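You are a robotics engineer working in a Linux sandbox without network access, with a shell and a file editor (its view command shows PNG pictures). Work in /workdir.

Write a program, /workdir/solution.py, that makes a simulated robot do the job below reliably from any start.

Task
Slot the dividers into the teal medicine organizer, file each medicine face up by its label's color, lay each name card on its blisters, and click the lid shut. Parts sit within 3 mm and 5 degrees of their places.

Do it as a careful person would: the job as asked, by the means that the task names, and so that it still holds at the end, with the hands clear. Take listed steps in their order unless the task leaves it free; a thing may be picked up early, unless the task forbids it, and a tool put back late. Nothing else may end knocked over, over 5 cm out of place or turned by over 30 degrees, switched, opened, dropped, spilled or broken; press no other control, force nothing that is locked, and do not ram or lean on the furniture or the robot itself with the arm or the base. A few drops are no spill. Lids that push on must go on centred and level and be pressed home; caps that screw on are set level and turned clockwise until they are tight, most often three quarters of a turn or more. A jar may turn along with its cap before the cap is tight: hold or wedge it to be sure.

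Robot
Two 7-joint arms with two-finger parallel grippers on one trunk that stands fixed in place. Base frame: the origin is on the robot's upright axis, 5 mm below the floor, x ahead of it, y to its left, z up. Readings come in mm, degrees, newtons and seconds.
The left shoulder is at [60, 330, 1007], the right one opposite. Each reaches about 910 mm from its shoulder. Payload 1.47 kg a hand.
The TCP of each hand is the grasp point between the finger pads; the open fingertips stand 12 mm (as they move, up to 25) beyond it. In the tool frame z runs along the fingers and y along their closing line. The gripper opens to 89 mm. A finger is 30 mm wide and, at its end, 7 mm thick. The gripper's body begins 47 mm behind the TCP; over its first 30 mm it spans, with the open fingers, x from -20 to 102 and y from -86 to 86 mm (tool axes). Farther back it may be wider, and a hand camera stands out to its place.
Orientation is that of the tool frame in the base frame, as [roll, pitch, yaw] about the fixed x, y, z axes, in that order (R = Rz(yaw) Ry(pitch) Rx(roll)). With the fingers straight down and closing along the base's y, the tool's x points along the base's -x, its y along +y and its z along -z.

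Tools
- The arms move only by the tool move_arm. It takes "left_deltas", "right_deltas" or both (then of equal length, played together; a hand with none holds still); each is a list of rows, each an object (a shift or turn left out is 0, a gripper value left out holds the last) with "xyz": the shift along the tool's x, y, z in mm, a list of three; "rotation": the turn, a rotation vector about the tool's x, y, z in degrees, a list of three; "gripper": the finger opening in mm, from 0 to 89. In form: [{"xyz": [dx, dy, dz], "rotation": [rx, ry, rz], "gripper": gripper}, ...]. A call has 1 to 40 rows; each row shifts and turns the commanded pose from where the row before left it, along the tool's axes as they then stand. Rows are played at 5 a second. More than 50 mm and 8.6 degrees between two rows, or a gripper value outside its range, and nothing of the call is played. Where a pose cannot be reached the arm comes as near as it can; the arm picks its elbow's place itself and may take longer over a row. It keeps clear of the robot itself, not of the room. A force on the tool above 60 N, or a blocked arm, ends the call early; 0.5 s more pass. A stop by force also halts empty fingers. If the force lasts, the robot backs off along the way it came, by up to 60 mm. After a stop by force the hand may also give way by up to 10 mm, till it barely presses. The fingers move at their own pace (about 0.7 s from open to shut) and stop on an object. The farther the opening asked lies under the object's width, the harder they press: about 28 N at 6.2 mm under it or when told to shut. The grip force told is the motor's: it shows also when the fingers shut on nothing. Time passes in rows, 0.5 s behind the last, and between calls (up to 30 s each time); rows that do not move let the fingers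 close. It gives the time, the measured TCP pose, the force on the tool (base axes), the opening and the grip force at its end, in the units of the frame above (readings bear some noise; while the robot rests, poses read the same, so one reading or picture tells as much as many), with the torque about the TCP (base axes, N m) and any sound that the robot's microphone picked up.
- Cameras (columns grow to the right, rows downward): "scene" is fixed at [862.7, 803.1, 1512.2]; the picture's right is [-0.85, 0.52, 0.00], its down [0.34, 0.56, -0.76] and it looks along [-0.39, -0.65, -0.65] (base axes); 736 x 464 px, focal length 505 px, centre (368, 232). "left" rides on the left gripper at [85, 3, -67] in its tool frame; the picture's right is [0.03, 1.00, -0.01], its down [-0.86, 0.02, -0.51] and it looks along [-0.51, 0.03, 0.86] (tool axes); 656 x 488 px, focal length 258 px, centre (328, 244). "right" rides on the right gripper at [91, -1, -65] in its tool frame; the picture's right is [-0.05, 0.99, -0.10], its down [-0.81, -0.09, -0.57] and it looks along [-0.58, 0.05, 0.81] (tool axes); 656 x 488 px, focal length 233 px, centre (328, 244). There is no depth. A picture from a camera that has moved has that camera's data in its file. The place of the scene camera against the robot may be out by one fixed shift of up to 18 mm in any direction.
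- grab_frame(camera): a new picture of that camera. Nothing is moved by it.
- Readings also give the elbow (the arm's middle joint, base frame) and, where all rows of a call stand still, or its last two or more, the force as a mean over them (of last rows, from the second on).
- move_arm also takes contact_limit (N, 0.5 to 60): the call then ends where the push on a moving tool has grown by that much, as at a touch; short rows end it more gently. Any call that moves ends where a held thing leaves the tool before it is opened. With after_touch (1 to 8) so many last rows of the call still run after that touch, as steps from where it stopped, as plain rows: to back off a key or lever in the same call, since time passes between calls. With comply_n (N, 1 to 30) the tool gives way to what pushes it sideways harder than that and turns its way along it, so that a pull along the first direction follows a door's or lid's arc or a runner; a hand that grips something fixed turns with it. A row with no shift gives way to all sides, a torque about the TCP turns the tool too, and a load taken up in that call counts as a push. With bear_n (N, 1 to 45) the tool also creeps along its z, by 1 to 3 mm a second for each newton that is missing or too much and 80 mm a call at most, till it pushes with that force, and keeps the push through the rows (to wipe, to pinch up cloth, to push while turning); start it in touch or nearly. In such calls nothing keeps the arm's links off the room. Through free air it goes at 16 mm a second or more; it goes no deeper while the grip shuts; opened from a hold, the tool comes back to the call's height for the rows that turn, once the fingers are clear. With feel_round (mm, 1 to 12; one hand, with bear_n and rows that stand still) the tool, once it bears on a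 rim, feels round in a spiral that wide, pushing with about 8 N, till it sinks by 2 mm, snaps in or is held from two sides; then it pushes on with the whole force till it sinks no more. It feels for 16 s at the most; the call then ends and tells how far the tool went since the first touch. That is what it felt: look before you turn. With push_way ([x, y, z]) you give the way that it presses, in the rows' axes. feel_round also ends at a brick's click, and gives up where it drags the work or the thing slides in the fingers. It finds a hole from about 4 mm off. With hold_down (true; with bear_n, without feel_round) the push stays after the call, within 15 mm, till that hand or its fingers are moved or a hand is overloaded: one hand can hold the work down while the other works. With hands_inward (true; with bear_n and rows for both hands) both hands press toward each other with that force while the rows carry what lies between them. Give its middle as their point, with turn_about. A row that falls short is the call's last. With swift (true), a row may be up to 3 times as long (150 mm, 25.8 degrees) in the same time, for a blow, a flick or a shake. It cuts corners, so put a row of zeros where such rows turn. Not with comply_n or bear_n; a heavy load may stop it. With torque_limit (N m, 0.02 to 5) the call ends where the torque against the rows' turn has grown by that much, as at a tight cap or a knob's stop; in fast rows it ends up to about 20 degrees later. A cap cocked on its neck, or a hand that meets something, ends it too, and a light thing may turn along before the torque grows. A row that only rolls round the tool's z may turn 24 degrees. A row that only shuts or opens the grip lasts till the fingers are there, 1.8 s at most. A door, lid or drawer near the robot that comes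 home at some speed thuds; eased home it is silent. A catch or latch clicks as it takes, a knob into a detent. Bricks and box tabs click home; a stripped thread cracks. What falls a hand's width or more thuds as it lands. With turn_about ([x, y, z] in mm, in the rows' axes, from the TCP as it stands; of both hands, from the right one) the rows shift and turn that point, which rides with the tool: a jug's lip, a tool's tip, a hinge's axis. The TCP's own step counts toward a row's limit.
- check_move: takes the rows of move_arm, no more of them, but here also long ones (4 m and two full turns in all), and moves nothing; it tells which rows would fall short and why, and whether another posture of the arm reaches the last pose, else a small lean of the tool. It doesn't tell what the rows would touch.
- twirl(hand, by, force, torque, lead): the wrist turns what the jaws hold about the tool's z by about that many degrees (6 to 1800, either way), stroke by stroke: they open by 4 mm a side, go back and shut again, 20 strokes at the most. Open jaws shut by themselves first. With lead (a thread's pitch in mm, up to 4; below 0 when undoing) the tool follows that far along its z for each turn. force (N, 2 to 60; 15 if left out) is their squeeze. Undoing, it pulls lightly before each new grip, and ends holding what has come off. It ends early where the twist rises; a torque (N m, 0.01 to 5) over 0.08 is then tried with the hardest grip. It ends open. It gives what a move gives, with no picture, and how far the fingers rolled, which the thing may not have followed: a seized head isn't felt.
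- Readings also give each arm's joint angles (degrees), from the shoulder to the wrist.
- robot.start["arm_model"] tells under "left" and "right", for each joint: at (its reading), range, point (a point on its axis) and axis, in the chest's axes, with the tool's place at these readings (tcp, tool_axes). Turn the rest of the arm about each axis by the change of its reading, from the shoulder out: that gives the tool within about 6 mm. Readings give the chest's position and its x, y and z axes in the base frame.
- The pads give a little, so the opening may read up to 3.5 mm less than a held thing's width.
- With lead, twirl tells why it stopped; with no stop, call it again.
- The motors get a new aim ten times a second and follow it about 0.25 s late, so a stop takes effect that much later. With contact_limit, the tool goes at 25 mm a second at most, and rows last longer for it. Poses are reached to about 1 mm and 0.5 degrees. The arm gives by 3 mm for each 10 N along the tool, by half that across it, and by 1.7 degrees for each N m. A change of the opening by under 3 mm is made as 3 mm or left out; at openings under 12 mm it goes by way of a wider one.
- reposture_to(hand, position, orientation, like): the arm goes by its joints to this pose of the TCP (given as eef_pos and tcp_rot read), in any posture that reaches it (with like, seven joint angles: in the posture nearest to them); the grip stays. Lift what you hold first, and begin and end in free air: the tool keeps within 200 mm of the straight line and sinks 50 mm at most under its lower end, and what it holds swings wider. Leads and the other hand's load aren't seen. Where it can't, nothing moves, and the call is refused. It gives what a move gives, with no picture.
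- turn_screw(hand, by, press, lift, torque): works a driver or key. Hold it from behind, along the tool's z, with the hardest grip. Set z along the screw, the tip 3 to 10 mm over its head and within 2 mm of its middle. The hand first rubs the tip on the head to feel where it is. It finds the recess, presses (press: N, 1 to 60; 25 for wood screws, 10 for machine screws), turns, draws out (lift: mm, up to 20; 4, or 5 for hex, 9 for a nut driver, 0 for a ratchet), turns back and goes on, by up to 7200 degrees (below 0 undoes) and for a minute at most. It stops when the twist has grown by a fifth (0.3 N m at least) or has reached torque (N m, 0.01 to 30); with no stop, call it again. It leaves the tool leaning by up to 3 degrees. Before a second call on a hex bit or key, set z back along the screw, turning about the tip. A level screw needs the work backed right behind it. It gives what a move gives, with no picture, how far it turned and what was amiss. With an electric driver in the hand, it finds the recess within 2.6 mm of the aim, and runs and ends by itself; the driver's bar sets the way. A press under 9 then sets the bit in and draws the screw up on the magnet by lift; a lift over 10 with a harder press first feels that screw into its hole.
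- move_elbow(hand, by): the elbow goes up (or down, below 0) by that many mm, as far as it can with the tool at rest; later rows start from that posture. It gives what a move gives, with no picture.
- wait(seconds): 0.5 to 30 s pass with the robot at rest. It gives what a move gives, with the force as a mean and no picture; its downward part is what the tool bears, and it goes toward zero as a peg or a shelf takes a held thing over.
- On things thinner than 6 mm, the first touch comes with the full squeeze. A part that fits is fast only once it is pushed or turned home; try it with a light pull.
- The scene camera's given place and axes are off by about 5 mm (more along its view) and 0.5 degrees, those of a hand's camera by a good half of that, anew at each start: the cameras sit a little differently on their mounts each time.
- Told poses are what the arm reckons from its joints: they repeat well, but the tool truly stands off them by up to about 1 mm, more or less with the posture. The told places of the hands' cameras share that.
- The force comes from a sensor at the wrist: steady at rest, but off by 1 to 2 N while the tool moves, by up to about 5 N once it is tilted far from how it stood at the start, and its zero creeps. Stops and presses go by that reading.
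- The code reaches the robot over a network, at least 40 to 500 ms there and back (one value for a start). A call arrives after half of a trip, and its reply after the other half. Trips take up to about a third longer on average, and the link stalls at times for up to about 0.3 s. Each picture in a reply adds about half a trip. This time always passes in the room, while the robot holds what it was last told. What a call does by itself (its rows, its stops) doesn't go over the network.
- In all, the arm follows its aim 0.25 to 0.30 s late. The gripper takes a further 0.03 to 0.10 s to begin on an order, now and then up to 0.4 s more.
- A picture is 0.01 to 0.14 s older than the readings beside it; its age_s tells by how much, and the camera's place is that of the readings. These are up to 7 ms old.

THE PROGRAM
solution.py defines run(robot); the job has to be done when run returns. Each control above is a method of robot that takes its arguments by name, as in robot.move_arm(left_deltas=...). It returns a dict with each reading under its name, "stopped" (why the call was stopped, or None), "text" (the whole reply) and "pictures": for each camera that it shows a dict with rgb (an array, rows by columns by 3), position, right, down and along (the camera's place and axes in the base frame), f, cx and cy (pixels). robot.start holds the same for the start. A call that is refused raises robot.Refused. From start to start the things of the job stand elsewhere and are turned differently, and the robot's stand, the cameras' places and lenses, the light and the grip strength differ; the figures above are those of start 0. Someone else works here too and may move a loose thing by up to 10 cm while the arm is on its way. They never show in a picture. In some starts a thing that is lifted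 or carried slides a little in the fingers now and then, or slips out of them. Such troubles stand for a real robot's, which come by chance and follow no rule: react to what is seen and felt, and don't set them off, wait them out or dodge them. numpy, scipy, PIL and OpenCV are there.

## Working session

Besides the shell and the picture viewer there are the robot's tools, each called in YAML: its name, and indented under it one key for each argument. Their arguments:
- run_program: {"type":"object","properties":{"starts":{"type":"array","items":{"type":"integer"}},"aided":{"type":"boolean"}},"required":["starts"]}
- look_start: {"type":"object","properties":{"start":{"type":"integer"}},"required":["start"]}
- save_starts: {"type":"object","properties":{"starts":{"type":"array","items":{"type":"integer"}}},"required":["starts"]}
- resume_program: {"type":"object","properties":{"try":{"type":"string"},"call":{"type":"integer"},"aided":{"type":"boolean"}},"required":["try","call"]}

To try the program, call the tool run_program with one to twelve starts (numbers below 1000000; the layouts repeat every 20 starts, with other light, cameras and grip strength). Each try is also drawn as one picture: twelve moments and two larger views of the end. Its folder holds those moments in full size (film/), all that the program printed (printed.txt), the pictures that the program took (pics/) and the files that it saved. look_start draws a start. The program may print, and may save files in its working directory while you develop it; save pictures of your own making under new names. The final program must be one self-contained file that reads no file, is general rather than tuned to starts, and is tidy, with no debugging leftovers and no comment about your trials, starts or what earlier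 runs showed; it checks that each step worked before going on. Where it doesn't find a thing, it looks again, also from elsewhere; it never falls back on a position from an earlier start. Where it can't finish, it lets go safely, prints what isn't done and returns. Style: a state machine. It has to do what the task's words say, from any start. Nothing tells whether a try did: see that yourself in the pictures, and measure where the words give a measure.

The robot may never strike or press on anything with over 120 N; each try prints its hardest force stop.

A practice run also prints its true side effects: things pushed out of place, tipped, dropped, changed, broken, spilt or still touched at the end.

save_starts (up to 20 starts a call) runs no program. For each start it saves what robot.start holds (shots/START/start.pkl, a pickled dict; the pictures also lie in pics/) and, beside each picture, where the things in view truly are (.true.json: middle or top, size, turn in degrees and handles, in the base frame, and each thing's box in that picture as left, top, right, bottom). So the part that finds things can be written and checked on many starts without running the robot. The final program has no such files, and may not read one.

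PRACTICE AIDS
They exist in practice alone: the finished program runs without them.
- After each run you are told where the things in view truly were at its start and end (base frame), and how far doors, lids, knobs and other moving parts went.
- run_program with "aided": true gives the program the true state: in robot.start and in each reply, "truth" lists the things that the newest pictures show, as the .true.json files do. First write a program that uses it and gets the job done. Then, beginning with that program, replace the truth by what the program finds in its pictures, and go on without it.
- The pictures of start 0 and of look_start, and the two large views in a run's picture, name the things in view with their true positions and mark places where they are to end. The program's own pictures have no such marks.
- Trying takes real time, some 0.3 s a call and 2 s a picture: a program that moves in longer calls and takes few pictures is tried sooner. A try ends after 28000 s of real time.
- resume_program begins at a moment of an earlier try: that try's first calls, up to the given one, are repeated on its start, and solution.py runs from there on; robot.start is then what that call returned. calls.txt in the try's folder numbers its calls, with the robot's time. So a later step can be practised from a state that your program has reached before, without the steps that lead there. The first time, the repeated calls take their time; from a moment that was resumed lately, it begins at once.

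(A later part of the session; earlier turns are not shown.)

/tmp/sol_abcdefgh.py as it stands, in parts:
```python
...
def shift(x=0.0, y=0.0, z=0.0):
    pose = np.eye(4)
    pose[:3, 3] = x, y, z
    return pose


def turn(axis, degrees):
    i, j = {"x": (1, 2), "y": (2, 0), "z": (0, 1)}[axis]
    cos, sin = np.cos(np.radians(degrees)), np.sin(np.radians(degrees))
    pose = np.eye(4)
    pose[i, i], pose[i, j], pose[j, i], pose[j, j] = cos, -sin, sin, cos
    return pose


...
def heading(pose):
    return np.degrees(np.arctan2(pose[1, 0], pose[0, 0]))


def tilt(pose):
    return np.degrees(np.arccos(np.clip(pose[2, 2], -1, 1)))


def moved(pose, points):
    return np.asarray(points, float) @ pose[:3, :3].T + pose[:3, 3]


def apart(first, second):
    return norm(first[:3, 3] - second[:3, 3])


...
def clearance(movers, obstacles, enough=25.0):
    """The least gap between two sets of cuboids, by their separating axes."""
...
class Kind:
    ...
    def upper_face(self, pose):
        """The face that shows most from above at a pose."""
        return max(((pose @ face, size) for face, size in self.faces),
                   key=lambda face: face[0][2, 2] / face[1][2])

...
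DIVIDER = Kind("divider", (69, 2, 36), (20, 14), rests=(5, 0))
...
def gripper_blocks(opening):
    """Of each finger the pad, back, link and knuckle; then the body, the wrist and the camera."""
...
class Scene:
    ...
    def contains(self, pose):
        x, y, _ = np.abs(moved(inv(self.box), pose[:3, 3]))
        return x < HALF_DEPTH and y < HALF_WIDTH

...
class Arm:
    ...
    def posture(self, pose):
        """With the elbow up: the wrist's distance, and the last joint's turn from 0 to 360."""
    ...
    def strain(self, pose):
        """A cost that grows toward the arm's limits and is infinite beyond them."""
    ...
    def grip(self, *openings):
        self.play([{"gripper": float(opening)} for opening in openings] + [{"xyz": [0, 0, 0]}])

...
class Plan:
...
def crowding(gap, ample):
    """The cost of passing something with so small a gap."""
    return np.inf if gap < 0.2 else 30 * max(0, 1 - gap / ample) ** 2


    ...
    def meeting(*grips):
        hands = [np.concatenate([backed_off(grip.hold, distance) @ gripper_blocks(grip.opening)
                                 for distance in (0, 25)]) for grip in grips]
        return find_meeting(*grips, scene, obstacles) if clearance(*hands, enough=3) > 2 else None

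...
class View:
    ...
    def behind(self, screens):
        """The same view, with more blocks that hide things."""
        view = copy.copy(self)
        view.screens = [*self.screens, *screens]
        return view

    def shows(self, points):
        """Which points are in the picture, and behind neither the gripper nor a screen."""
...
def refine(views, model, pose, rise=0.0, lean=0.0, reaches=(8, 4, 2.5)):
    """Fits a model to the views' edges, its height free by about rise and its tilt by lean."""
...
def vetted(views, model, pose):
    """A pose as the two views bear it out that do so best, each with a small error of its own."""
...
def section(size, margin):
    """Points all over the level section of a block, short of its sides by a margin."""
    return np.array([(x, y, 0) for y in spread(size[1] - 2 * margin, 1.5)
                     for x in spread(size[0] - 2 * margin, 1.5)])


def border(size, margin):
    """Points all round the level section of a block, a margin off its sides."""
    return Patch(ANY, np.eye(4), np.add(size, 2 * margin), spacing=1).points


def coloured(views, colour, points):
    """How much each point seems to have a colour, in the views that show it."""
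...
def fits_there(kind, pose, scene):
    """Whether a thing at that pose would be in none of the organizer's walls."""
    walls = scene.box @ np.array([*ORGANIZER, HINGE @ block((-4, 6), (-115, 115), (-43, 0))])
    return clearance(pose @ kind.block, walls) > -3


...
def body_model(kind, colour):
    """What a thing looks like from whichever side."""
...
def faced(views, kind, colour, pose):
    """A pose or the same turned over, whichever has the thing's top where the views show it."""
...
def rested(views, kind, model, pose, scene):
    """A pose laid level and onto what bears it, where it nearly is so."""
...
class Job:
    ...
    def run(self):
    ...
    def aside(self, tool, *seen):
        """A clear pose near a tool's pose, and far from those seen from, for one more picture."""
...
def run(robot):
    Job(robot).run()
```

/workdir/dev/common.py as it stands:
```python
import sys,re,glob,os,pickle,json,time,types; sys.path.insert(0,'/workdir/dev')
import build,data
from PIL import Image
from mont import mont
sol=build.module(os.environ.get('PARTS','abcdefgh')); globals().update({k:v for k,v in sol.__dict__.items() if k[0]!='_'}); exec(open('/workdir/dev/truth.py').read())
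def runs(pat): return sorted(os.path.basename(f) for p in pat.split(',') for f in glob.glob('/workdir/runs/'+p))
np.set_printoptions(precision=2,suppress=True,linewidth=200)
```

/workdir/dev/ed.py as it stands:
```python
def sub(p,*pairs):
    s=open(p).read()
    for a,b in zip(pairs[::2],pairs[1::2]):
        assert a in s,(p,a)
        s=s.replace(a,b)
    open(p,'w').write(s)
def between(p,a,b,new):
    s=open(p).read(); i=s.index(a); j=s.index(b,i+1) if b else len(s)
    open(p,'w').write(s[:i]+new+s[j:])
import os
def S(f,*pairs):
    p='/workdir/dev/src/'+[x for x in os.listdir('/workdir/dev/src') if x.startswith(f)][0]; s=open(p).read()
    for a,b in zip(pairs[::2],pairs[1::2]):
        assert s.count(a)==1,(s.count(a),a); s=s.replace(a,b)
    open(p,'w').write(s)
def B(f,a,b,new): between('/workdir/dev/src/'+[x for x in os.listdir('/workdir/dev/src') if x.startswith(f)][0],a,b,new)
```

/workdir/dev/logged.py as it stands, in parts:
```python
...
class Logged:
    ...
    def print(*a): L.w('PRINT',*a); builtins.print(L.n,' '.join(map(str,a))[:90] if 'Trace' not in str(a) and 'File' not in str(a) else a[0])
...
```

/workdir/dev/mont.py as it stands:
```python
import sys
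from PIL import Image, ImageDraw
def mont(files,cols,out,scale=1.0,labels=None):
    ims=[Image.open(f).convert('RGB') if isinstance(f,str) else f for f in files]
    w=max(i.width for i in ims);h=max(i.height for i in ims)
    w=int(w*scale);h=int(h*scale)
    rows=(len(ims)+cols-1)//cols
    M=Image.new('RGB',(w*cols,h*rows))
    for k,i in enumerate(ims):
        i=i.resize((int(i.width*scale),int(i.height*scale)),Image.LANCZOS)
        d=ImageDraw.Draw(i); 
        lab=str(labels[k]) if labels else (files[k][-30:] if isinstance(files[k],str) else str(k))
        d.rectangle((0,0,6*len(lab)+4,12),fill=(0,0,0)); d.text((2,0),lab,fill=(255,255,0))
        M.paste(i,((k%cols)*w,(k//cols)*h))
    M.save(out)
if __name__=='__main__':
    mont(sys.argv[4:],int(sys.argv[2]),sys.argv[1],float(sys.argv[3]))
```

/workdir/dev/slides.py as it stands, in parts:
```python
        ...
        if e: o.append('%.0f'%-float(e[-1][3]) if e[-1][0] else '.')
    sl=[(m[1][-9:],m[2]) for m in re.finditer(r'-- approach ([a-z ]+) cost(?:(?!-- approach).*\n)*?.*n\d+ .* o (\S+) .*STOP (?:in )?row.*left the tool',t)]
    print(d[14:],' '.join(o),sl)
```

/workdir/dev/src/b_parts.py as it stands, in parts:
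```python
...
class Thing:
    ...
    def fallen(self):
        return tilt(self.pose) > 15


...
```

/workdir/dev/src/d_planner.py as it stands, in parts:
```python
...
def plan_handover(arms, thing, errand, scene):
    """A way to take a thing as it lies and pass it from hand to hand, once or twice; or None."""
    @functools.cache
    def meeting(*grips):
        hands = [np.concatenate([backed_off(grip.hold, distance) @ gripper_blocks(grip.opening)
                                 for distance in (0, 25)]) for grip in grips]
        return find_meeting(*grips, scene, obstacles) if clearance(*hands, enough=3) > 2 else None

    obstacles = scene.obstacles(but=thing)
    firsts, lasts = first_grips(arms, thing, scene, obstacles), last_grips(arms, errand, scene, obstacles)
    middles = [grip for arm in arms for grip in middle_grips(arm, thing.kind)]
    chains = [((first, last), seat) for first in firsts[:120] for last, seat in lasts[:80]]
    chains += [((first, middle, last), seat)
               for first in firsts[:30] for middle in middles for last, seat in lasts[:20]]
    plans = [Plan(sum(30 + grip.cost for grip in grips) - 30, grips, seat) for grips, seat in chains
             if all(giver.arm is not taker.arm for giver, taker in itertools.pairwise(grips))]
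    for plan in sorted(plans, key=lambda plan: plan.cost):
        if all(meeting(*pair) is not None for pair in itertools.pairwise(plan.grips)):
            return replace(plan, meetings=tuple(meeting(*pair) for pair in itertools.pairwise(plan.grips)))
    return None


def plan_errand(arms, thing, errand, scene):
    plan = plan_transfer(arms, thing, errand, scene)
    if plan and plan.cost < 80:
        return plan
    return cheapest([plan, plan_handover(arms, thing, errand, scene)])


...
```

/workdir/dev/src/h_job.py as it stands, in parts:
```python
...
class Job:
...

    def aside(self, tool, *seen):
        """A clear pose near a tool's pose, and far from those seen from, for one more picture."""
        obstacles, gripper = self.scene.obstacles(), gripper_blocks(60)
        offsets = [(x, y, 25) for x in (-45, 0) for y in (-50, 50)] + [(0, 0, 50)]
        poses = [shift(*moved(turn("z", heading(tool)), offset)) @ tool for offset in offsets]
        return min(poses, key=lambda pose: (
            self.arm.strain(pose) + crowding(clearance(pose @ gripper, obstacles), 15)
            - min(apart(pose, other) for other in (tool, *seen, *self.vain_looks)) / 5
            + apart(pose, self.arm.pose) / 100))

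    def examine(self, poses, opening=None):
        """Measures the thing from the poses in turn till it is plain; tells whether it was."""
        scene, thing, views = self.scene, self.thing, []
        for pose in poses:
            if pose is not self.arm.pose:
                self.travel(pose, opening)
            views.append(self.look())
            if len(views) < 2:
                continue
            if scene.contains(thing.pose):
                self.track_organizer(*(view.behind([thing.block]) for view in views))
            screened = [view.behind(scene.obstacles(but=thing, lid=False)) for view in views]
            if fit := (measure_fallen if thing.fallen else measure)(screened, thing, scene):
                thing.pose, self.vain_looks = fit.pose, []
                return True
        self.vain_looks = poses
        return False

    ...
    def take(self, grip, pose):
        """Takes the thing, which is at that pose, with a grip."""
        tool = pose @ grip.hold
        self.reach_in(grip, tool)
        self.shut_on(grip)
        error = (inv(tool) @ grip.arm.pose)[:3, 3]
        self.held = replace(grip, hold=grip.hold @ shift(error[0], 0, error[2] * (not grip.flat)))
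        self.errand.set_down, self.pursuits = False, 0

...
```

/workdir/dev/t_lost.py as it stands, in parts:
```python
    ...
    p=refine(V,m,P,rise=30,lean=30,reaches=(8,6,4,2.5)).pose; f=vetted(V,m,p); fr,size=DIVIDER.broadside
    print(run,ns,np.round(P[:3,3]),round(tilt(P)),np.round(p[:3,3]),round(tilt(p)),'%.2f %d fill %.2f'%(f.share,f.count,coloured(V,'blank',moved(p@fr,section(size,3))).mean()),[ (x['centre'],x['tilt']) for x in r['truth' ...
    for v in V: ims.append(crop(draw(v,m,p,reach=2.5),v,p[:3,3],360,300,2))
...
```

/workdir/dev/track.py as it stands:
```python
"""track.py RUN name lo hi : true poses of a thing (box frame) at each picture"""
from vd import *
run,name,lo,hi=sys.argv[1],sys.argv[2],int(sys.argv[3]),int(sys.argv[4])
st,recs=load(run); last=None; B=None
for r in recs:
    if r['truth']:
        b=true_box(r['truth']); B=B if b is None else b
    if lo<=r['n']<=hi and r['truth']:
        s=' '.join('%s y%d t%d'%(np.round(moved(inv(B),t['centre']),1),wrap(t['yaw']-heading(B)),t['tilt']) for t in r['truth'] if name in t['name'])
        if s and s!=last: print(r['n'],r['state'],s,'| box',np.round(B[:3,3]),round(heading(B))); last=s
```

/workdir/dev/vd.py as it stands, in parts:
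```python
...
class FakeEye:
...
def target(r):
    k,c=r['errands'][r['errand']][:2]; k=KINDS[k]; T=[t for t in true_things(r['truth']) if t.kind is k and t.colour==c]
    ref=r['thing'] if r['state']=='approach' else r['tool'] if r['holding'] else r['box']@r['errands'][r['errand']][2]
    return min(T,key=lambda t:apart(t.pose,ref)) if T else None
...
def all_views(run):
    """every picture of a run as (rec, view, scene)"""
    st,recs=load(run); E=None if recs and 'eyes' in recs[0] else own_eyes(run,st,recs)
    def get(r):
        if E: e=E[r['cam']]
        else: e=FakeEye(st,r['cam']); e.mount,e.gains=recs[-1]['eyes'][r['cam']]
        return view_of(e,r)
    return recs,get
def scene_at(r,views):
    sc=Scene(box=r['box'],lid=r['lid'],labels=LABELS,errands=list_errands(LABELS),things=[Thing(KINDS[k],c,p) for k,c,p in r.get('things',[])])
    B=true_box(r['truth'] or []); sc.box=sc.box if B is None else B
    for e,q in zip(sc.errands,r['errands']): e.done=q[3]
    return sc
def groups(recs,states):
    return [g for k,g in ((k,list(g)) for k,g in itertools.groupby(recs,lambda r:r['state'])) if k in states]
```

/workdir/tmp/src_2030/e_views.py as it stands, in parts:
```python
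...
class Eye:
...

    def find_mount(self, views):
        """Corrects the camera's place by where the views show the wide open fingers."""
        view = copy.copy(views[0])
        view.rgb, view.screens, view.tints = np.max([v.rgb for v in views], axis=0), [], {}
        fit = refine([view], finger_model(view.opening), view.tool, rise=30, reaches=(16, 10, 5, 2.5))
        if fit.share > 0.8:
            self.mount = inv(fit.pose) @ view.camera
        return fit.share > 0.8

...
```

View /workdir/tmp/m.png

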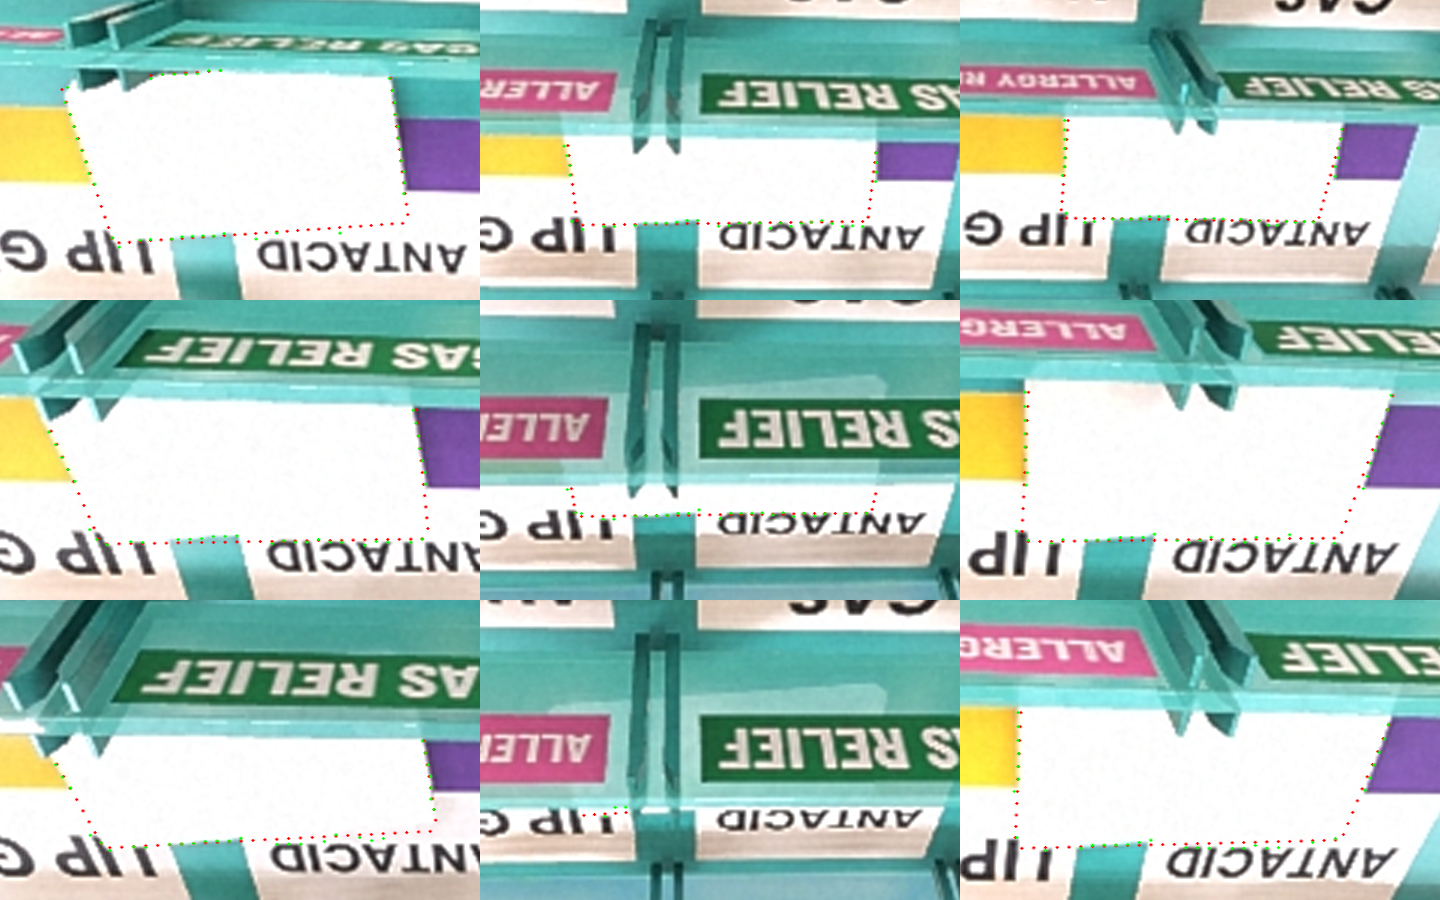

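```bash
cd /workdir/dev && for r in 428 427 424; do echo == $r; ./L 032_start$r 0 2000 | grep "FIT\|PRINT\|^-- approach\|^-- drag" | grep -v "FIT divider 0.9[0-9] 2 \|FIT divider 1.00 2 " | sed 's/white divider //; s/-- approach/ap/; s/FIT divider//' | cut -c1-80 | head -42; done
```

```text
== 428
ap cost 11 lean 0
 0.87 2 off 326.2 1.6 E [-0.5 0.1 -0.6] 0.3
PRINT carry: the slipped out of the fingers
ap cost 5 lean 0
 0.84 2 off 223.0 7.0 E [0.9 -0.4 0.1] 0.1
PRINT grasp: the hand met something on its way to the white divider
ap cost 7 lean 0
 0.75 2 off 220.8 2.6 E [-0.1 -2.3 0.3] 0.1
PRINT grasp: the hand met something on its way to the white divider
ap cost 8 lean 0
PRINT carry: the slipped out of the fingers
ap cost 50 lean 0
 0.85 142 off 83.0 90.0 E [0.6 0.9 -0.2] -19.0
PRINT hand_over: the slipped out of the fingers
ap cost 45 lean 0
 0.81 101 off 117.1 90.0 E [0. -0.9 0.2] -2.5
PRINT hand_over: the slipped out of the fingers
-- drag
ap cost 55 lean 7
 0.77 104 off 117.9 90.0 E [0.7 0.3 0.1] -12.6
PRINT hand_over: the slipped out of the fingers
ap cost 87 lean 0
 0.77 106 off 127.8 90.0 E [-0.1 -0.2 -0.2] -6.2
PRINT grasp: the hand met something on its way to the white divider
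ap cost 125 lean 5
 0.93 151 off 128.1 90.0 E [0.6 -0.3 -0.2] -8.9
ap cost 7 lean 0
 0.87 2 off 186.7 7.0 E [0.4 -0.1 -0.7] -0.1
ap cost 17 lean 10
 0.74 2 off 190.0 7.0 E [1. -0.2 -0.4] 0.2
PRINT choose: no is seen where a hand can take it
ap cost 58 lean 15
 0.99 166 off 123.2 88.8 E [0.4 0.1 -0.2] -88.9
PRINT grasp: the fingers missed the white divider
ap cost 54 lean 17
 0.98 164 off 123.1 91.3 E [0.2 -1.1 -0.5] 89.6
PRINT grasp: the fingers missed the white divider
ap cost 74 lean 18
 0.99 166 off 123.4 89.0 E [0.2 0.1 -0.2] -89.8
PRINT grasp: the slipped out of the fingers
ap cost 76 lean 19
 0.99 166 off 124.5 88.8 E [0.6 -0.6 0.2] -89.9
== 427
ap cost 10 lean 0
 0.71 2 off 233.5 17.9 E [-0.7 -1.1 1.3] 0.0
ap cost 7 lean 0
PRINT carry: the slipped out of the fingers
ap cost 75 lean 0
 0.89 103 off 31.9 90.0 E [0 0.4 0.5] -89.3
PRINT hand_over: the slipped out of the fingers
-- drag
ap cost 103 lean 0
 0.94 135 off 22.8 90.0 E [0. 0.2 0.9] 38.0
ap cost 6 lean 0
ap cost 6 lean 0
 0.54 2 off 251.2 15.6 E [0.7 -0.3 0.1] -2.5
PRINT carry: the slipped out of the fingers
ap cost 99 lean 0
 0.93 157 off 33.6 90.0 E [-0.4 0.7 0.5] -18.2
PRINT grasp: the hand met something on its way to the white divider
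ap cost 103 lean 0
 0.96 141 off 33.6 90.0 E [-0.3 0.1 0.2] -18.2
PRINT grasp: the hand met something on its way to the white divider
-- drag
ap cost 45 lean 0
 0.94 143 off 17.0 90.0 E [-0.2 0 0.7] -17.1
PRINT Not done: red carton, purple tub, yellow pot, blue blister bundle, green b
== 424
ap cost 9 lean 0
PRINT carry: the slipped out of the fingers
ap cost 75 lean 0
 0.96 110 off 50.5 90.0 E [0.1 0.2 0.2] 66.9
PRINT hand_over: the slipped out of the fingers
-- drag
ap cost 45 lean 0
 0.94 134 off 77.5 90.0 E [-0.9 1.1 0.4] 12.8
PRINT hand_over: the slipped out of the fingers
ap cost 45 lean 0
 0.90 121 off 104.2 90.0 E [-0.2 -2.1 0.] -11.6
PRINT hand_over: the slipped out of the fingers
ap cost 51 lean 0
 0.89 129 off 119.4 90.0 E [-1.3 0.8 0.3] 7.5
ap cost 6 lean 0
PRINT grasp: the slipped out of the fingers
ap cost 6 lean 0
 0.83 2 off 300.4 6.6 E [-0.4 1.1 0.] -0.2
ap cost 5 lean 0
ap cost 5 lean 0
 0.64 2 off 216.2 7.0 E [-0.6 -0.3 0.6] -0.8
PRINT Not done: red carton, purple tub, yellow pot, blue blister bundle, green b
```

```bash
cd /workdir/dev && ./F 032_start428 108 122; python3 track.py 032_start428 'white divider' 30 210 | cut -c1-150 | tail -4; ./F 032_start428 196 207; python3 data.py 3 0.9 032_start428 115 117 202
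```

```text
108 l n13 542.6 364.5 1003.9 | 179.7 0.2 -15.8 | F -0.3 -0.2 -0.2 | g 89.0 o 88.7 0.0
110 l n5 597.7 226.9 1002.7 | -179.8 0.2 -31.1 | F 0.0 0.0 0.2 | g 89.0 o 88.7 0.0
112 l n10 443.8 90.0 974.0 | -179.8 0.2 -91.8 | F -0.1 0.0 0.1 | g 89.0 o 88.7 0.0
-- approach white divider cost 5 lean 0
114 l n13 299.7 540.8 1083.4 | 179.8 0.0 -18.6 | F -0.4 0.1 -0.2 | g o 88.7 0.0
115 r n25 441.2 -65.2 958.5 | 180 -0.1 -175.0 | F -0.6 0.1 -0.1 | g 20.0 o 19.6 0.1
117 r n3 399.5 -120.0 931.9 | 180 0.0 -175.6 | F -0.3 0.0 -0.2 | g 20.0 o 19.6 0.1
FIT divider 0.84 2 off 223.0 7.0 E [0.9 -0.4 0.1] 0.1
119 r n12 398.2 -117.2 878.1 | -173.2 0.2 -174.5 | F -0.7 0.1 -0.3 | g o 19.6 0.0 cont=4
120 r n3 399.6 -118.5 873.8 | -172.7 -0.1 -175.1 | F -0.8 -0.4 0.4 | g o 19.6 0.6 cont=3 STOP
PRINT grasp: the hand met something on its way to the white divider
-- let_go
121 r n13 398.6 -110.4 935.4 | -172.8 -0.1 -175.0 | F -0.2 0.2 -0.3 | g o 19.6 0.1 cont=12
-- search
122 r n8 477.4 1.3 974.0 | 179.8 0.0 138.6 | F 0.1 -0.1 -0.2 | g 89.0 o 88.7 0.1
30 approach [ -81.6 -152.    23. ] y92 t0 [ -80.2 -183.1   23. ] y92 t0 [ -79.9 -215.1   23. ] y92 t0 [ -85.5 -264.9   18. ] y91 t0 | box [475.  32. 8
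40 search [ -83.5 -149.9   23. ] y92 t7 [ -80.3 -185.1   23. ] y92 t5 [ -79.9 -215.1   23. ] y92 t0 [ -37.1 -164.3   19. ] y128 t65 | box [475.  32. 8
123 search [ -83.5 -149.9   23. ] y92 t7 [ -80.3 -185.1   23. ] y92 t7 [ -78.9 -215.2   23. ] y92 t0 [ -36.2 -164.4   19. ] y128 t66 | box [475.  32. 
210 search [ -83.5 -149.9   23. ] y92 t7 [ -80.3 -185.1   23. ] y92 t7 [ -78.9 -215.2   23. ] y92 t0 [ -34.2 -164.5   18. ] y127 t65 | box [475.  32. 
197 l n10 442.8 91.0 974.6 | 179.9 0.0 -92.2 | F 0.0 0.1 -0.1 | g 89.0 o 88.7 0.0
-- approach white divider cost 7 lean 0
199 l n12 301.4 538.6 1084.6 | 179.8 0.0 -19.1 | F -0.3 0.5 0.0 | g o 88.7 0.0
200 r n10 359.5 -172.7 958.0 | 180 0.2 4.7 | F -0.1 -0.1 -0.4 | g 20.0 o 20.0 0.0
202 r n3 399.9 -119.2 932.9 | 180 -0.2 4.7 | F -0.4 0.0 -0.6 | g 20.0 o 20.0 0.1
FIT divider 0.75 2 off 220.8 2.6 E [-0.1 -2.3 0.3] 0.1
204 r n12 399.9 -119.9 878.5 | 180 -0.2 5.2 | F -0.3 0.0 0.2 | g o 20.0 0.2 cont=4
205 r n3 400.2 -120.1 875.7 | 180 -0.2 5.2 | F -0.2 -0.2 -0.2 | g o 20.0 0.5 cont=3 STOP
206 r n3 400.3 -119.3 876.1 | 179.8 -0.2 5.1 | F 0.2 0.0 0.1 | g o 20.0 0.1 cont=3 STOP
PRINT grasp: the hand met something on its way to the white divider
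-- let_go
207 r n13 400.1 -119.3 937.6 | 179.9 0.3 5.1 | F -0.5 0.1 -0.4 | g o 20.0 0.0 cont=12
-- search
```

View /workdir/tmp/m.png

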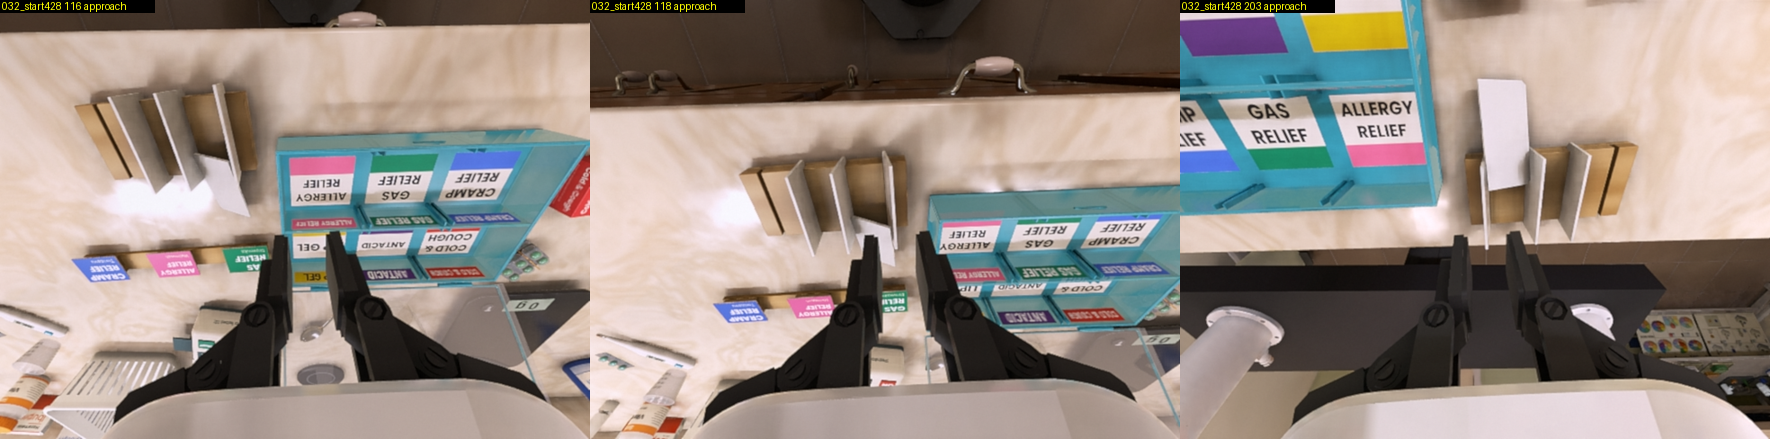

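```bash
cd /workdir/dev && for r in ../runs/03[12]_start4* ../runs/024_*; do [ -d $r ] || continue; b=$(basename $r); ./L $b 0 3000 | grep -v "pic \|BOX" | awk -v b=$b '/^-- hand_over/{h=1;s=p3"\n"p2"\n"p1;n=0;next} h&&/^--|^PRINT/{ if($0~/slipped/){print b,n; print s}; h=0} h{n++; s=s"\n"$0} {p3=p2;p2=p1;p1=$0}' | sed 's/STOP.*/STOP/; s/| F[^|]*|/|/' | cut -c1-100; done | head -90
```

```text
031_start425 2
388 848.5 l n3 471.7 169.6 862.5 | 180 -0.1 100.2 | g o 37.6 0.0 cont=3
389 849.7 l n3 471.7 169.6 862.8 | 180 -0.1 100.2 | g 35.5 31.4 o 32.7 27.5
390 851.1 l n4 471.7 169.7 924.9 | 180 -0.1 100.1 | g o 32.7 26.7
391 854.9 l n18 497.3 33.1 970.8 | -92.1 2.2 -179.9 | g o 31.5 0.1 STOP
TEXT heard: thud
031_start425 1
427 948.5 l n2 575.3 12.4 851.5 | 179.8 0.1 -148.6 | g o 58.1 0.2 cont=3
428 949.9 l n3 574.9 12.7 851.4 | -179.8 0.3 -148.5 | g 51.5 47.5 o 48.6 27.2
429 951.2 l n4 574.4 12.1 914.2 | -179.8 0.3 -148.5 | g o 48.6 27.0
430 956.7 l n40 535.5 16.9 958.7 | 135.6 15.8 15.7 | g o 46.7 0.1 STOP
032_start423 2
184 435.6 l n5 470.5 97.9 845.0 | -180 0.0 -170.6 | g o 39.1 0.1 cont=3 STOP
185 437.0 l n2 470.6 97.9 845.4 | -180 0.0 -170.6 | g 32.0 o 36.0 19.0
186 438.5 l n4 469.5 98.0 906.5 | -179.9 0.0 -170.6 | g o 36.0 18.2
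187 445.0 l n40 478.1 43.1 953.0 | 150.4 6.6 34.5 | g o 31.9 0.1 STOP
TEXT heard: thud
032_start424 2
99 269.0 r n4 455.1 56.9 854.6 | 179.9 -0.1 177.9 | g o 39.2 0.2 cont=3 STOP
100 270.6 r n2 455.3 57.1 855.1 | 179.9 0.0 177.9 | g 32.0 o 36.0 17.9
101 272.2 r n4 455.3 56.9 915.9 | -179.8 -0.3 177.9 | g o 36.0 17.7
102 277.0 r n27 400.6 55.4 975.9 | -154.4 -22.8 38.8 | g o 32.0 0.1 STOP
TEXT heard: thud
032_start424 2
170 464.9 l n5 382.0 126.0 848.4 | 179.9 0.1 -166.1 | g o 71.5 0.0 cont=3 STOP
171 467.1 l n2 382.4 125.8 849.3 | -180 0.1 -166.2 | g 65.0 o 69.2 16.1
172 468.8 l n4 381.6 126.2 910.6 | 179.9 0.0 -166.2 | g o 69.2 15.8
173 474.1 l n34 387.4 97.9 962.5 | 150.8 5.9 -14.7 | g o 65.2 0.0 STOP
TEXT heard: thud
032_start424 2
211 582.4 l n5 379.1 41.6 848.3 | 180 0.0 179.2 | g o 71.5 1.0 cont=3 STOP
212 584.2 l n2 378.9 41.9 849.5 | -179.9 0.0 179.2 | g 65.0 o 69.2 15.6
213 586.6 l n4 379.6 41.5 909.9 | 180 0.0 179.2 | g o 69.2 16.2
214 592.4 l n36 386.2 72.4 965.1 | 149.8 6.7 -13.9 | g o 65.2 0.1 STOP
TEXT heard: thud
032_start426 2
673 1630.6 r n4 597.2 -16.8 844.3 | 179.9 0.0 167.6 | g o 72.1 0.7 cont=3 STOP
674 1632.0 r n2 597.5 -16.9 845.4 | 180 0.0 167.5 | g 65.0 o 69.4 18.5
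675 1634.1 r n4 597.2 -16.9 906.2 | 179.9 0.1 167.5 | g o 69.4 15.7
676 1640.2 r n38 544.1 13.7 961.6 | -149.3 6.3 -10.1 | g o 65.3 0.2 STOP
TEXT heard: thud
032_start427 1
90 205.6 l n4 398.7 -154.4 847.4 | 180 0.1 171.7 | g o 39.2 0.0 cont=3 STOP
91 207.2 l n2 398.9 -153.3 847.8 | 180 0.1 171.7 | g 32.0 o 36.1 18.6
92 208.7 l n4 398.3 -153.3 908.9 | 179.9 0.1 171.7 | g o 36.1 18.3
93 210.6 l n9 344.9 -75.5 972.9 | -143.2 3.5 -159.8 | g o 31.6 0.0 STOP
032_start428 1
381 1063.0 l n5 443.8 21.4 846.1 | -180 0.1 172.1 | g o 72.0 0.0 cont=3 STOP
382 1064.9 l n2 444.1 21.1 847.1 | -180 0.1 172.1 | g 65.0 o 69.1 16.6
383 1066.5 l n4 443.7 21.5 907.7 | -180 0.1 172.1 | g o 69.1 16.4
384 1072.5 l n37 445.3 35.5 963.6 | 149.4 6.2 -14.3 | g o 65.2 0.0 STOP
032_start428 2
471 1319.1 l n5 430.0 -14.6 846.1 | 180 0.0 179.9 | g o 72.4 0.4 cont=3 STOP
472 1321.0 l n2 430.2 -14.4 847.3 | -179.9 0.1 179.9 | g 65.0 o 69.1 17.2
473 1322.6 l n4 429.1 -14.2 907.6 | 180 0.0 179.9 | g o 69.1 16.8
474 1327.2 l n36 438.2 15.7 948.7 | 159.4 -11.0 -51.9 | g o 64.8 0.2 STOP
TEXT heard: thud
032_start428 2
569 1597.4 l n5 440.1 -25.5 846.4 | 179.9 -0.1 168.3 | g o 72.0 0.2 cont=3 STOP
570 1599.0 l n2 440.2 -25.5 847.1 | 179.9 0.0 168.3 | g 65.0 o 69.1 17.4
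571 1600.6 l n4 439.3 -24.7 908.0 | -180 -0.1 168.2 | g o 69.1 17.9
572 1606.4 l n38 445.0 19.7 963.4 | 149.0 6.2 -14.8 | g o 64.4 0.0 STOP
TEXT heard: thud
024_start308 1
74 184.2 r n5 511.9 74.7 846.2 | -179.9 0.1 165.6 | g o 71.6 0.6 cont=3 STOP
75 185.6 r n2 511.8 75.1 847.4 | -179.9 0.1 165.7 | g 65.0 o 69.6 17.1
76 187.1 r n4 511.8 74.6 908.6 | 180 0.1 165.6 | g o 69.6 17.6
77 191.2 r n38 478.6 47.7 944.5 | -165.4 -15.0 44.5 | g o 65.2 0.1 STOP
024_start313 1
74 177.2 l n4 540.5 -47.0 837.9 | 173.4 -10.7 -85.7 | g o 72.0 0.1 cont=3 STOP
75 179.1 l n2 540.7 -47.2 838.9 | 173.3 -11.1 -85.6 | g 65.0 o 69.2 19.9
76 180.5 l n4 546.2 -35.1 897.2 | 173.0 -11.0 -85.6 | g o 69.2 19.7
77 184.3 l n26 525.2 -49.4 944.1 | 150.0 15.4 21.2 | g o 58.8 0.0 STOP
024_start313 1
305 789.7 l n5 516.6 -52.4 831.0 | 179.9 0.1 105.8 | g o 72.0 0.0 cont=3 STOP
306 791.5 l n2 516.7 -52.4 832.1 | -179.8 0.2 105.8 | g 65.0 o 69.2 19.7
307 792.9 l n4 516.9 -51.3 892.0 | -179.5 0.1 105.8 | g o 69.2 20.0
308 795.3 l n9 503.6 -65.9 980.9 | 150.1 42.4 72.7 | g o 64.7 0.0 STOP
```

```bash
cd /workdir/dev; for r in ../runs/032_start4* ../runs/024_* ../runs/027_* ../runs/028_* ../runs/030_*; do [ -d $r ] || continue; b=$(basename $r); ./L $b 0 3000 | grep -v "pic \|BOX" | awk -v b=$b '/^-- hand_over/{h=1;w=p1;next} h==1{h=0; if(w~/ o (3[56]|69)\.[0-9] 1[0-9]|o (3[56]|69)\.[0-9] 2[01]/) {split(w,a," o "); print ($0~/STOP/?"SLIP":"held"),b,$4,substr(a[2],1,2)}} {p1=$0}'; done | sort | awk '{k=$1" "$4; s[k]=s[k]" "substr($3,2)} END{for(k in s) print k":"s[k]}'
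```

```text
held 69: 8 11 9 15 8 38 27 11 13 10 14 8 14 21 14 8 8 8 8 8 8 8 8 8 8 8 9 9 9 17 25 40 19 17
SLIP 36: 40 27 9
held 36: 12 37 19 27
SLIP 69: 38 26 9 37 34 36 38 36 37 38
```

```bash
cd /workdir/dev && cp -r src ../tmp/src_0600 && python3 - <<'E'
from ed import *
B('d_','    for plan in sorted(plans, key=lambda plan: plan.cost):\n        if all(meeting','def plan_errand','''    best, planned = (np.inf, None), set()
    for plan in sorted(plans, key=lambda plan: plan.cost):
        first, pairs = plan.grips[0], list(itertools.pairwise(plan.grips))
        if (plan.cost < best[0] and first not in planned
                and all(meeting(*pair) is not None for pair in pairs)):
            planned.add(first)
            plan.meetings = tuple(meeting(*pair) for pair in pairs)
            ends = thing.pose @ first.hold, plan.meetings[0] @ first.hold
            twist = np.ptp([first.arm.posture(tool)[1] for tool in ends])   # works a pinch loose
            best = min(best, (plan.cost + max(0, twist - 70) / 3, plan), key=lambda pair: pair[0])
    return best[1]


''')
S('h_','''        error = (inv(tool) @ grip.arm.pose)[:3, 3]
        self.held = replace(grip, hold=grip.hold @ shift(error[0], 0, error[2] * (not grip.flat)))
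''','''        along, _, deeper = (inv(tool) @ grip.arm.pose)[:3, 3]
        grounded = grip.flat and deeper < 4.5       # the ground then sets the depth of the grip
        self.held = replace(grip, hold=grip.hold @ shift(along, 0, 0 if grounded else deeper))
''')
B('h_','    def aside(self','    def examine','''    def aside(self, tool, *seen):
        """A clear pose near a tool's pose, and far from those seen from, for one more picture."""
        thing, obstacles, gripper = self.thing, self.scene.obstacles(), gripper_blocks(60)
        screens = self.scene.obstacles(but=thing, lid=False)
        face, size = thing.kind.upper_face(thing.pose)

        def cost(pose):
            shown = self.eyes[self.arm].preview(pose).behind(screens).shows(moved(face, border(size, 1)))
            return (self.arm.strain(pose) + crowding(clearance(pose @ gripper, obstacles), 15)
                    - min(apart(pose, other) for other in (tool, *seen, *self.vain_looks)) / 5
                    + apart(pose, self.arm.pose) / 100 - 40 * thing.fallen * shown.mean())

        offsets = [(x, y, 25) for x in (-45, 0) + (-85,) * thing.fallen for y in (-50, 50)]
        return min((shift(*moved(turn("z", heading(tool)), offset)) @ tool
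                    for offset in offsets + [(0, 0, 50)]), key=cost)

''')
S('b_','        return tilt(self.pose) > 15\n','        return bool(tilt(self.pose) > 15)\n')
S('e_','''    def find_mount(self''','''    def preview(self, tool):
        """A view that tells only what would be in sight from a pose of the tool."""
        view = copy.copy(self.first)
        view.tool, view.screens = tool, []
        return view

    def find_mount(self''')
E
grep -n "def border" -A8 src/*.py | cut -d- -f3- | head -12; cat t_hand.py | head -30; cat t_tplan.py | head -20
```

```text
src/f_finding.py:193:def border(size, margin):
    """Points all round the level section of a block, a margin off its sides."""
    return Patch(ANY, np.eye(4), np.add(size, 2 * margin), spacing=1).points


def coloured(views, colour, points):
    """How much each point seems to have a colour, in the views that show it."""
    total, weights = np.full(len(points), 0.3 if colour == "blank" else 0.04), 1.0
    for view in views:
from t_plan import *
def dr(arms,th,sc,e):
    for i in range(3):
        try: a,(p,q)=plan_drag(arms,th,sc)
        except Setback: return ' NODRAG'
        th.pose=q@inv(p)@th.pose
        if plan_errand(arms,th,e,sc): return ' drag%d'%(i+1)
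    return ' STUCK'
def two(s):
    arms,sc=setup(s); rng=np.random.default_rng(s); out=[]; t0=time.time()
    D=[t for t in sc.things if t.kind is DIVIDER]; k=rng.integers(4)
    for t,e in zip(D[:k],sc.errands): sc.things.remove(t); e.done=True
    th=D[k]; e=sc.errands[k]
    for inside in (0,0,0,1,1,1):
        while True:
            p=(rng.uniform(-70,70),rng.uniform(-110,110),5) if inside else (rng.uniform(-110,40),rng.uniform(-350,-120),1)
            th.pose=sc.box@level(*p,rng.uniform(0,360))@turn('x',90)
            if clearance(th.pose@DIVIDER.block,sc.obstacles(th))>.5: break
        P=plan_errand(arms,th,e,sc)
        out.append(('(%d %d %d) NONE'%(*p[:2],heading(inv(sc.box)@th.pose)%180)+dr(arms,th,sc,e) if not P else ' c%.0f n%d w%d l%d'%(P.cost,len(P.grips),P.grips[0].width,tilt(th.pose@P.grips[0].hold@DOWN))))
    return '%d %.1fs '%(s,time.time()-t0)+' | '.join(out)
print('\n'.join(Pool(2).map(two,range(12))))
from tum import *
def one(run):
    out=[]
    for V,sc,new,U in cases(run):
        for t in new:
            f='/workdir/tmp/tw_%s_%s.pkl'%(run[9:],name(t))
            if not os.path.exists(f) or not re.search(sys.argv[1],'%s %s t%d'%(run[9:],name(t),t.tilt)): continue
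            F=[p for p in pickle.load(open(f,'rb')) if apart(p,t.pose)<4]
            if not F: continue
            th=Thing(t.kind,t.colour,F[0]); sc.things=[u for u in U if u.kind is HOLDER]+[th]
            st,_=data.load(run); arms=[Arm(types.SimpleNamespace(start=st),n) for n in('left','right')]
            e=[e for e in sc.errands if e.wants(th)][0]; t0=time.time(); p=plan_errand(arms,th,e,sc)
            s='%s %s t%d (%d,%d,%d) '%(name(t)[2:],run[9:]+name(t)[:2],tilt(th.pose),*moved(inv(sc.box),th.pose[:3,3]))
            if p: s+='c%d %s'%(p.cost,''.join(g.arm.name[0] for g in p.grips))
            else:
                try: a,(s0,s1)=plan_drag(arms,th,sc); th.pose=s1@inv(s0)@th.pose; p=plan_errand(arms,th,e,sc); s+='DRAG %d->'%apart(s0,s1)+('c%d %s'%(p.cost,''.join(g.arm.name[0] for g in p.grips)) if p else 'NONE')
                except Setback as x: s+='NO DRAG'
            out.append(s+' %.0fs'%(time.time()-t0))
    return out
if __name__=='__main__': print(' | '.join(sorted(sum(Pool(2).map(one,runs('029_*'),1),[]))))
```

```bash
cd /workdir/dev; python3 - <<'E'
from ed import *
sub('t_hand.py',"' c%.0f n%d w%d l%d'%(P.cost,","' r%d c%.0f n%d w%d l%d'%(np.ptp([P.grips[0].arm.posture(q@P.grips[0].hold)[1] for q in (th.pose,P.meetings[0])]),P.cost,")
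E
SRC=/workdir/tmp/src_0600 timeout 280 python3 t_hand.py | sed 's/ n2//g; s/ w69//g; s/ l0//g'; echo; timeout 280 python3 t_hand.py | sed 's/ n2//g; s/ w69//g; s/ l0//g'
```

```text
0 6.2s  r86 c45 |  r25 c45 |  r132 c45 |  r41 c45 |  r150 c59 |  r209 c138 n3 w36 l4
1 6.2s  r287 c81 n3 w36 |  r76 c59 |  r105 c46 |  r61 c54 |  r169 c100 |  r27 c45
2 9.1s  r49 c45 |  r104 c80 n3 w36 |  r37 c45 |  r223 c148 n3 w36 l10 | (-31 -5 78) NONE drag1 |  r20 c68
3 8.7s  r86 c45 |  r4 c68 |  r19 c80 n3 w36 |  r12 c46 |  r24 c50 | (-41 -69 98) NONE drag1
4 7.7s  r79 c45 |  r17 c90 w36 |  r100 c45 |  r61 c93 n3 w36 |  r20 c45 |  r196 c45
5 6.2s  r175 c46 |  r43 c59 |  r272 c81 n3 w36 |  r59 c68 |  r35 c48 |  r13 c60
6 7.6s  r25 c132 l39 |  r82 c45 |  r116 c80 n3 w36 |  r23 c45 |  r23 c60 | (51 -71 94) NONE drag1
7 9.0s  r23 c45 |  r111 c83 l10 |  r193 c47 |  r137 c58 | (-27 -73 92) NONE drag1 |  r139 c53
8 7.3s  r89 c106 l4 |  r42 c85 l4 |  r16 c45 |  r138 c57 |  r45 c64 |  r187 c102 l4
9 8.5s  r171 c83 n3 w36 |  r179 c45 |  r44 c80 n3 w36 |  r211 c58 | (-32 65 92) NONE drag1 |  r11 c45
10 7.5s  r137 c74 |  r248 c96 n3 w36 |  r137 c45 |  r187 c45 |  r5 c64 |  r230 c92 n3 w36
11 6.7s  r13 c46 |  r129 c46 |  r143 c45 |  r208 c50 |  r14 c63 |  r23 c45

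0 6.6s  r86 c45 |  r25 c45 |  r132 c45 |  r41 c45 |  r139 c59 |  r126 c138 n3 w36 l4
1 6.5s  r47 c84 n3 w36 |  r13 c60 |  r46 c47 |  r61 c54 |  r121 c101 |  r27 c45
2 9.7s  r49 c45 |  r13 c83 n3 w36 |  r37 c45 |  r105 c148 n3 w36 l14 | (-31 -5 78) NONE drag1 |  r20 c68
3 8.8s  r86 c45 |  r4 c68 |  r19 c80 n3 w36 |  r12 c46 |  r24 c50 | (-41 -69 98) NONE drag1
4 8.0s  r28 c45 |  r17 c90 w36 |  r47 c45 |  r61 c93 n3 w36 |  r20 c45 |  r137 c45
5 6.8s  r109 c48 |  r43 c59 |  r62 c83 n3 w36 |  r59 c68 |  r35 c48 |  r13 c60
6 8.0s  r25 c132 l39 |  r82 c45 |  r116 c80 n3 w36 |  r23 c45 |  r23 c60 | (51 -71 94) NONE drag1
7 9.3s  r23 c45 |  r111 c83 l10 |  r166 c47 |  r21 c58 | (-27 -73 92) NONE drag1 |  r16 c53
8 7.3s  r89 c106 l4 |  r42 c85 l4 |  r16 c45 |  r138 c57 |  r45 c64 |  r144 c102 l4
9 8.6s  r42 c92 w36 |  r0 c80 n3 w36 |  r44 c80 n3 w36 |  r211 c58 | (-32 65 92) NONE drag1 |  r11 c45
10 8.2s  r137 c74 |  r95 c98 n3 w36 |  r137 c45 |  r126 c45 |  r5 c64 |  r113 c92 n3 w36
11 7.1s  r13 c46 |  r52 c49 |  r76 c52 |  r208 c50 |  r14 c63 |  r23 c45
```

```bash
cd /workdir/dev && cat > p16.py <<'E'
from vd import *
from multiprocessing import Pool
def one(run):
    out=[]
    try: recs,get=all_views(run)
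    except Exception as e: return []
    for g in groups(recs,('approach',)):
        r=g[0]
        if not r['truth'] or r['thing'] is None or tilt(r['thing'])<15 or r['errands'][r['errand']][0]!='divider': continue
        t=target(r); V=[get(x) for x in g[:3]]; sc=scene_at(r,V)
        real=t is not None and apart(t.pose,r['thing'])<15 and t.tilt>15
        sc.things=[x for x in sc.things if apart(x.pose,r['thing'])>5]
        V=[v.behind(sc.obstacles(lid=False)) for v in V]; kind,colour=DIVIDER,'white'; model=body_model(kind,colour)
        pose = refine(V, model, r['thing'], rise=30, lean=30, reaches=(8,6,4,2.5)).pose
        pose = rested(V, kind, model, faced(V, kind, colour, pose), sc)
        fit=vetted(V,model,pose); face,size=kind.upper_face(pose)
        fill=coloured(V,'blank',moved(face@shift(z=-1),section(size,3))).mean()
        if not real or fit.share<.72 or fill<.55 or fit.count<65:
            out.append('%s %d %s %s sh %.2f n %d fill %.2f fits %d%s'%(run[:3]+run[9:],r['n'],'REAL' if real else 'phan','in' if sc.contains(pose) else 'out',fit.share,fit.count,fill,fits_there(kind,pose,sc),' e%.1f'%apart(pose,t.pose) if real else ''))
    return out
R=[os.path.basename(p) for pat in('032_*','024_*') for p in sorted(glob.glob('/workdir/runs/'+pat)) if os.path.isdir(p)]
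print('\n'.join(sum(Pool(2).map(one,R,1),[])))
E
timeout 550 python3 p16.py
```

```text
032422 147 phan out sh 0.30 n 44 fill 0.68 fits 1
032426 65 REAL in sh 0.68 n 85 fill 0.81 fits 1 e1.9
032426 140 phan out sh 0.47 n 79 fill 0.88 fits 1
032426 171 REAL in sh 0.61 n 61 fill 0.75 fits 1 e1.5
032426 203 REAL in sh 0.72 n 87 fill 0.81 fits 1 e2.3
032426 244 REAL in sh 0.73 n 61 fill 0.57 fits 1 e3.7
032426 277 REAL in sh 0.70 n 62 fill 0.75 fits 1 e1.4
032426 349 REAL in sh 0.62 n 58 fill 0.68 fits 1 e2.6
032426 422 REAL in sh 0.75 n 53 fill 0.51 fits 1 e5.0
032426 454 REAL in sh 0.69 n 53 fill 0.64 fits 1 e3.9
032426 487 REAL in sh 0.70 n 117 fill 0.85 fits 1 e0.9
032428 1019 REAL out sh 0.49 n 83 fill 0.92 fits 1 e2.0
024308 154 REAL in sh 0.49 n 82 fill 0.71 fits 1 e1.4
024308 184 REAL in sh 0.47 n 79 fill 0.71 fits 1 e1.2
024308 215 REAL in sh 0.50 n 84 fill 0.45 fits 1 e1.9
024308 246 REAL in sh 0.47 n 79 fill 0.71 fits 1 e1.0
024308 277 REAL in sh 0.48 n 80 fill 0.71 fits 1 e1.2
024308 331 REAL in sh 0.48 n 80 fill 0.63 fits 1 e0.8
024308 361 REAL in sh 0.46 n 77 fill 0.74 fits 1 e1.3
```

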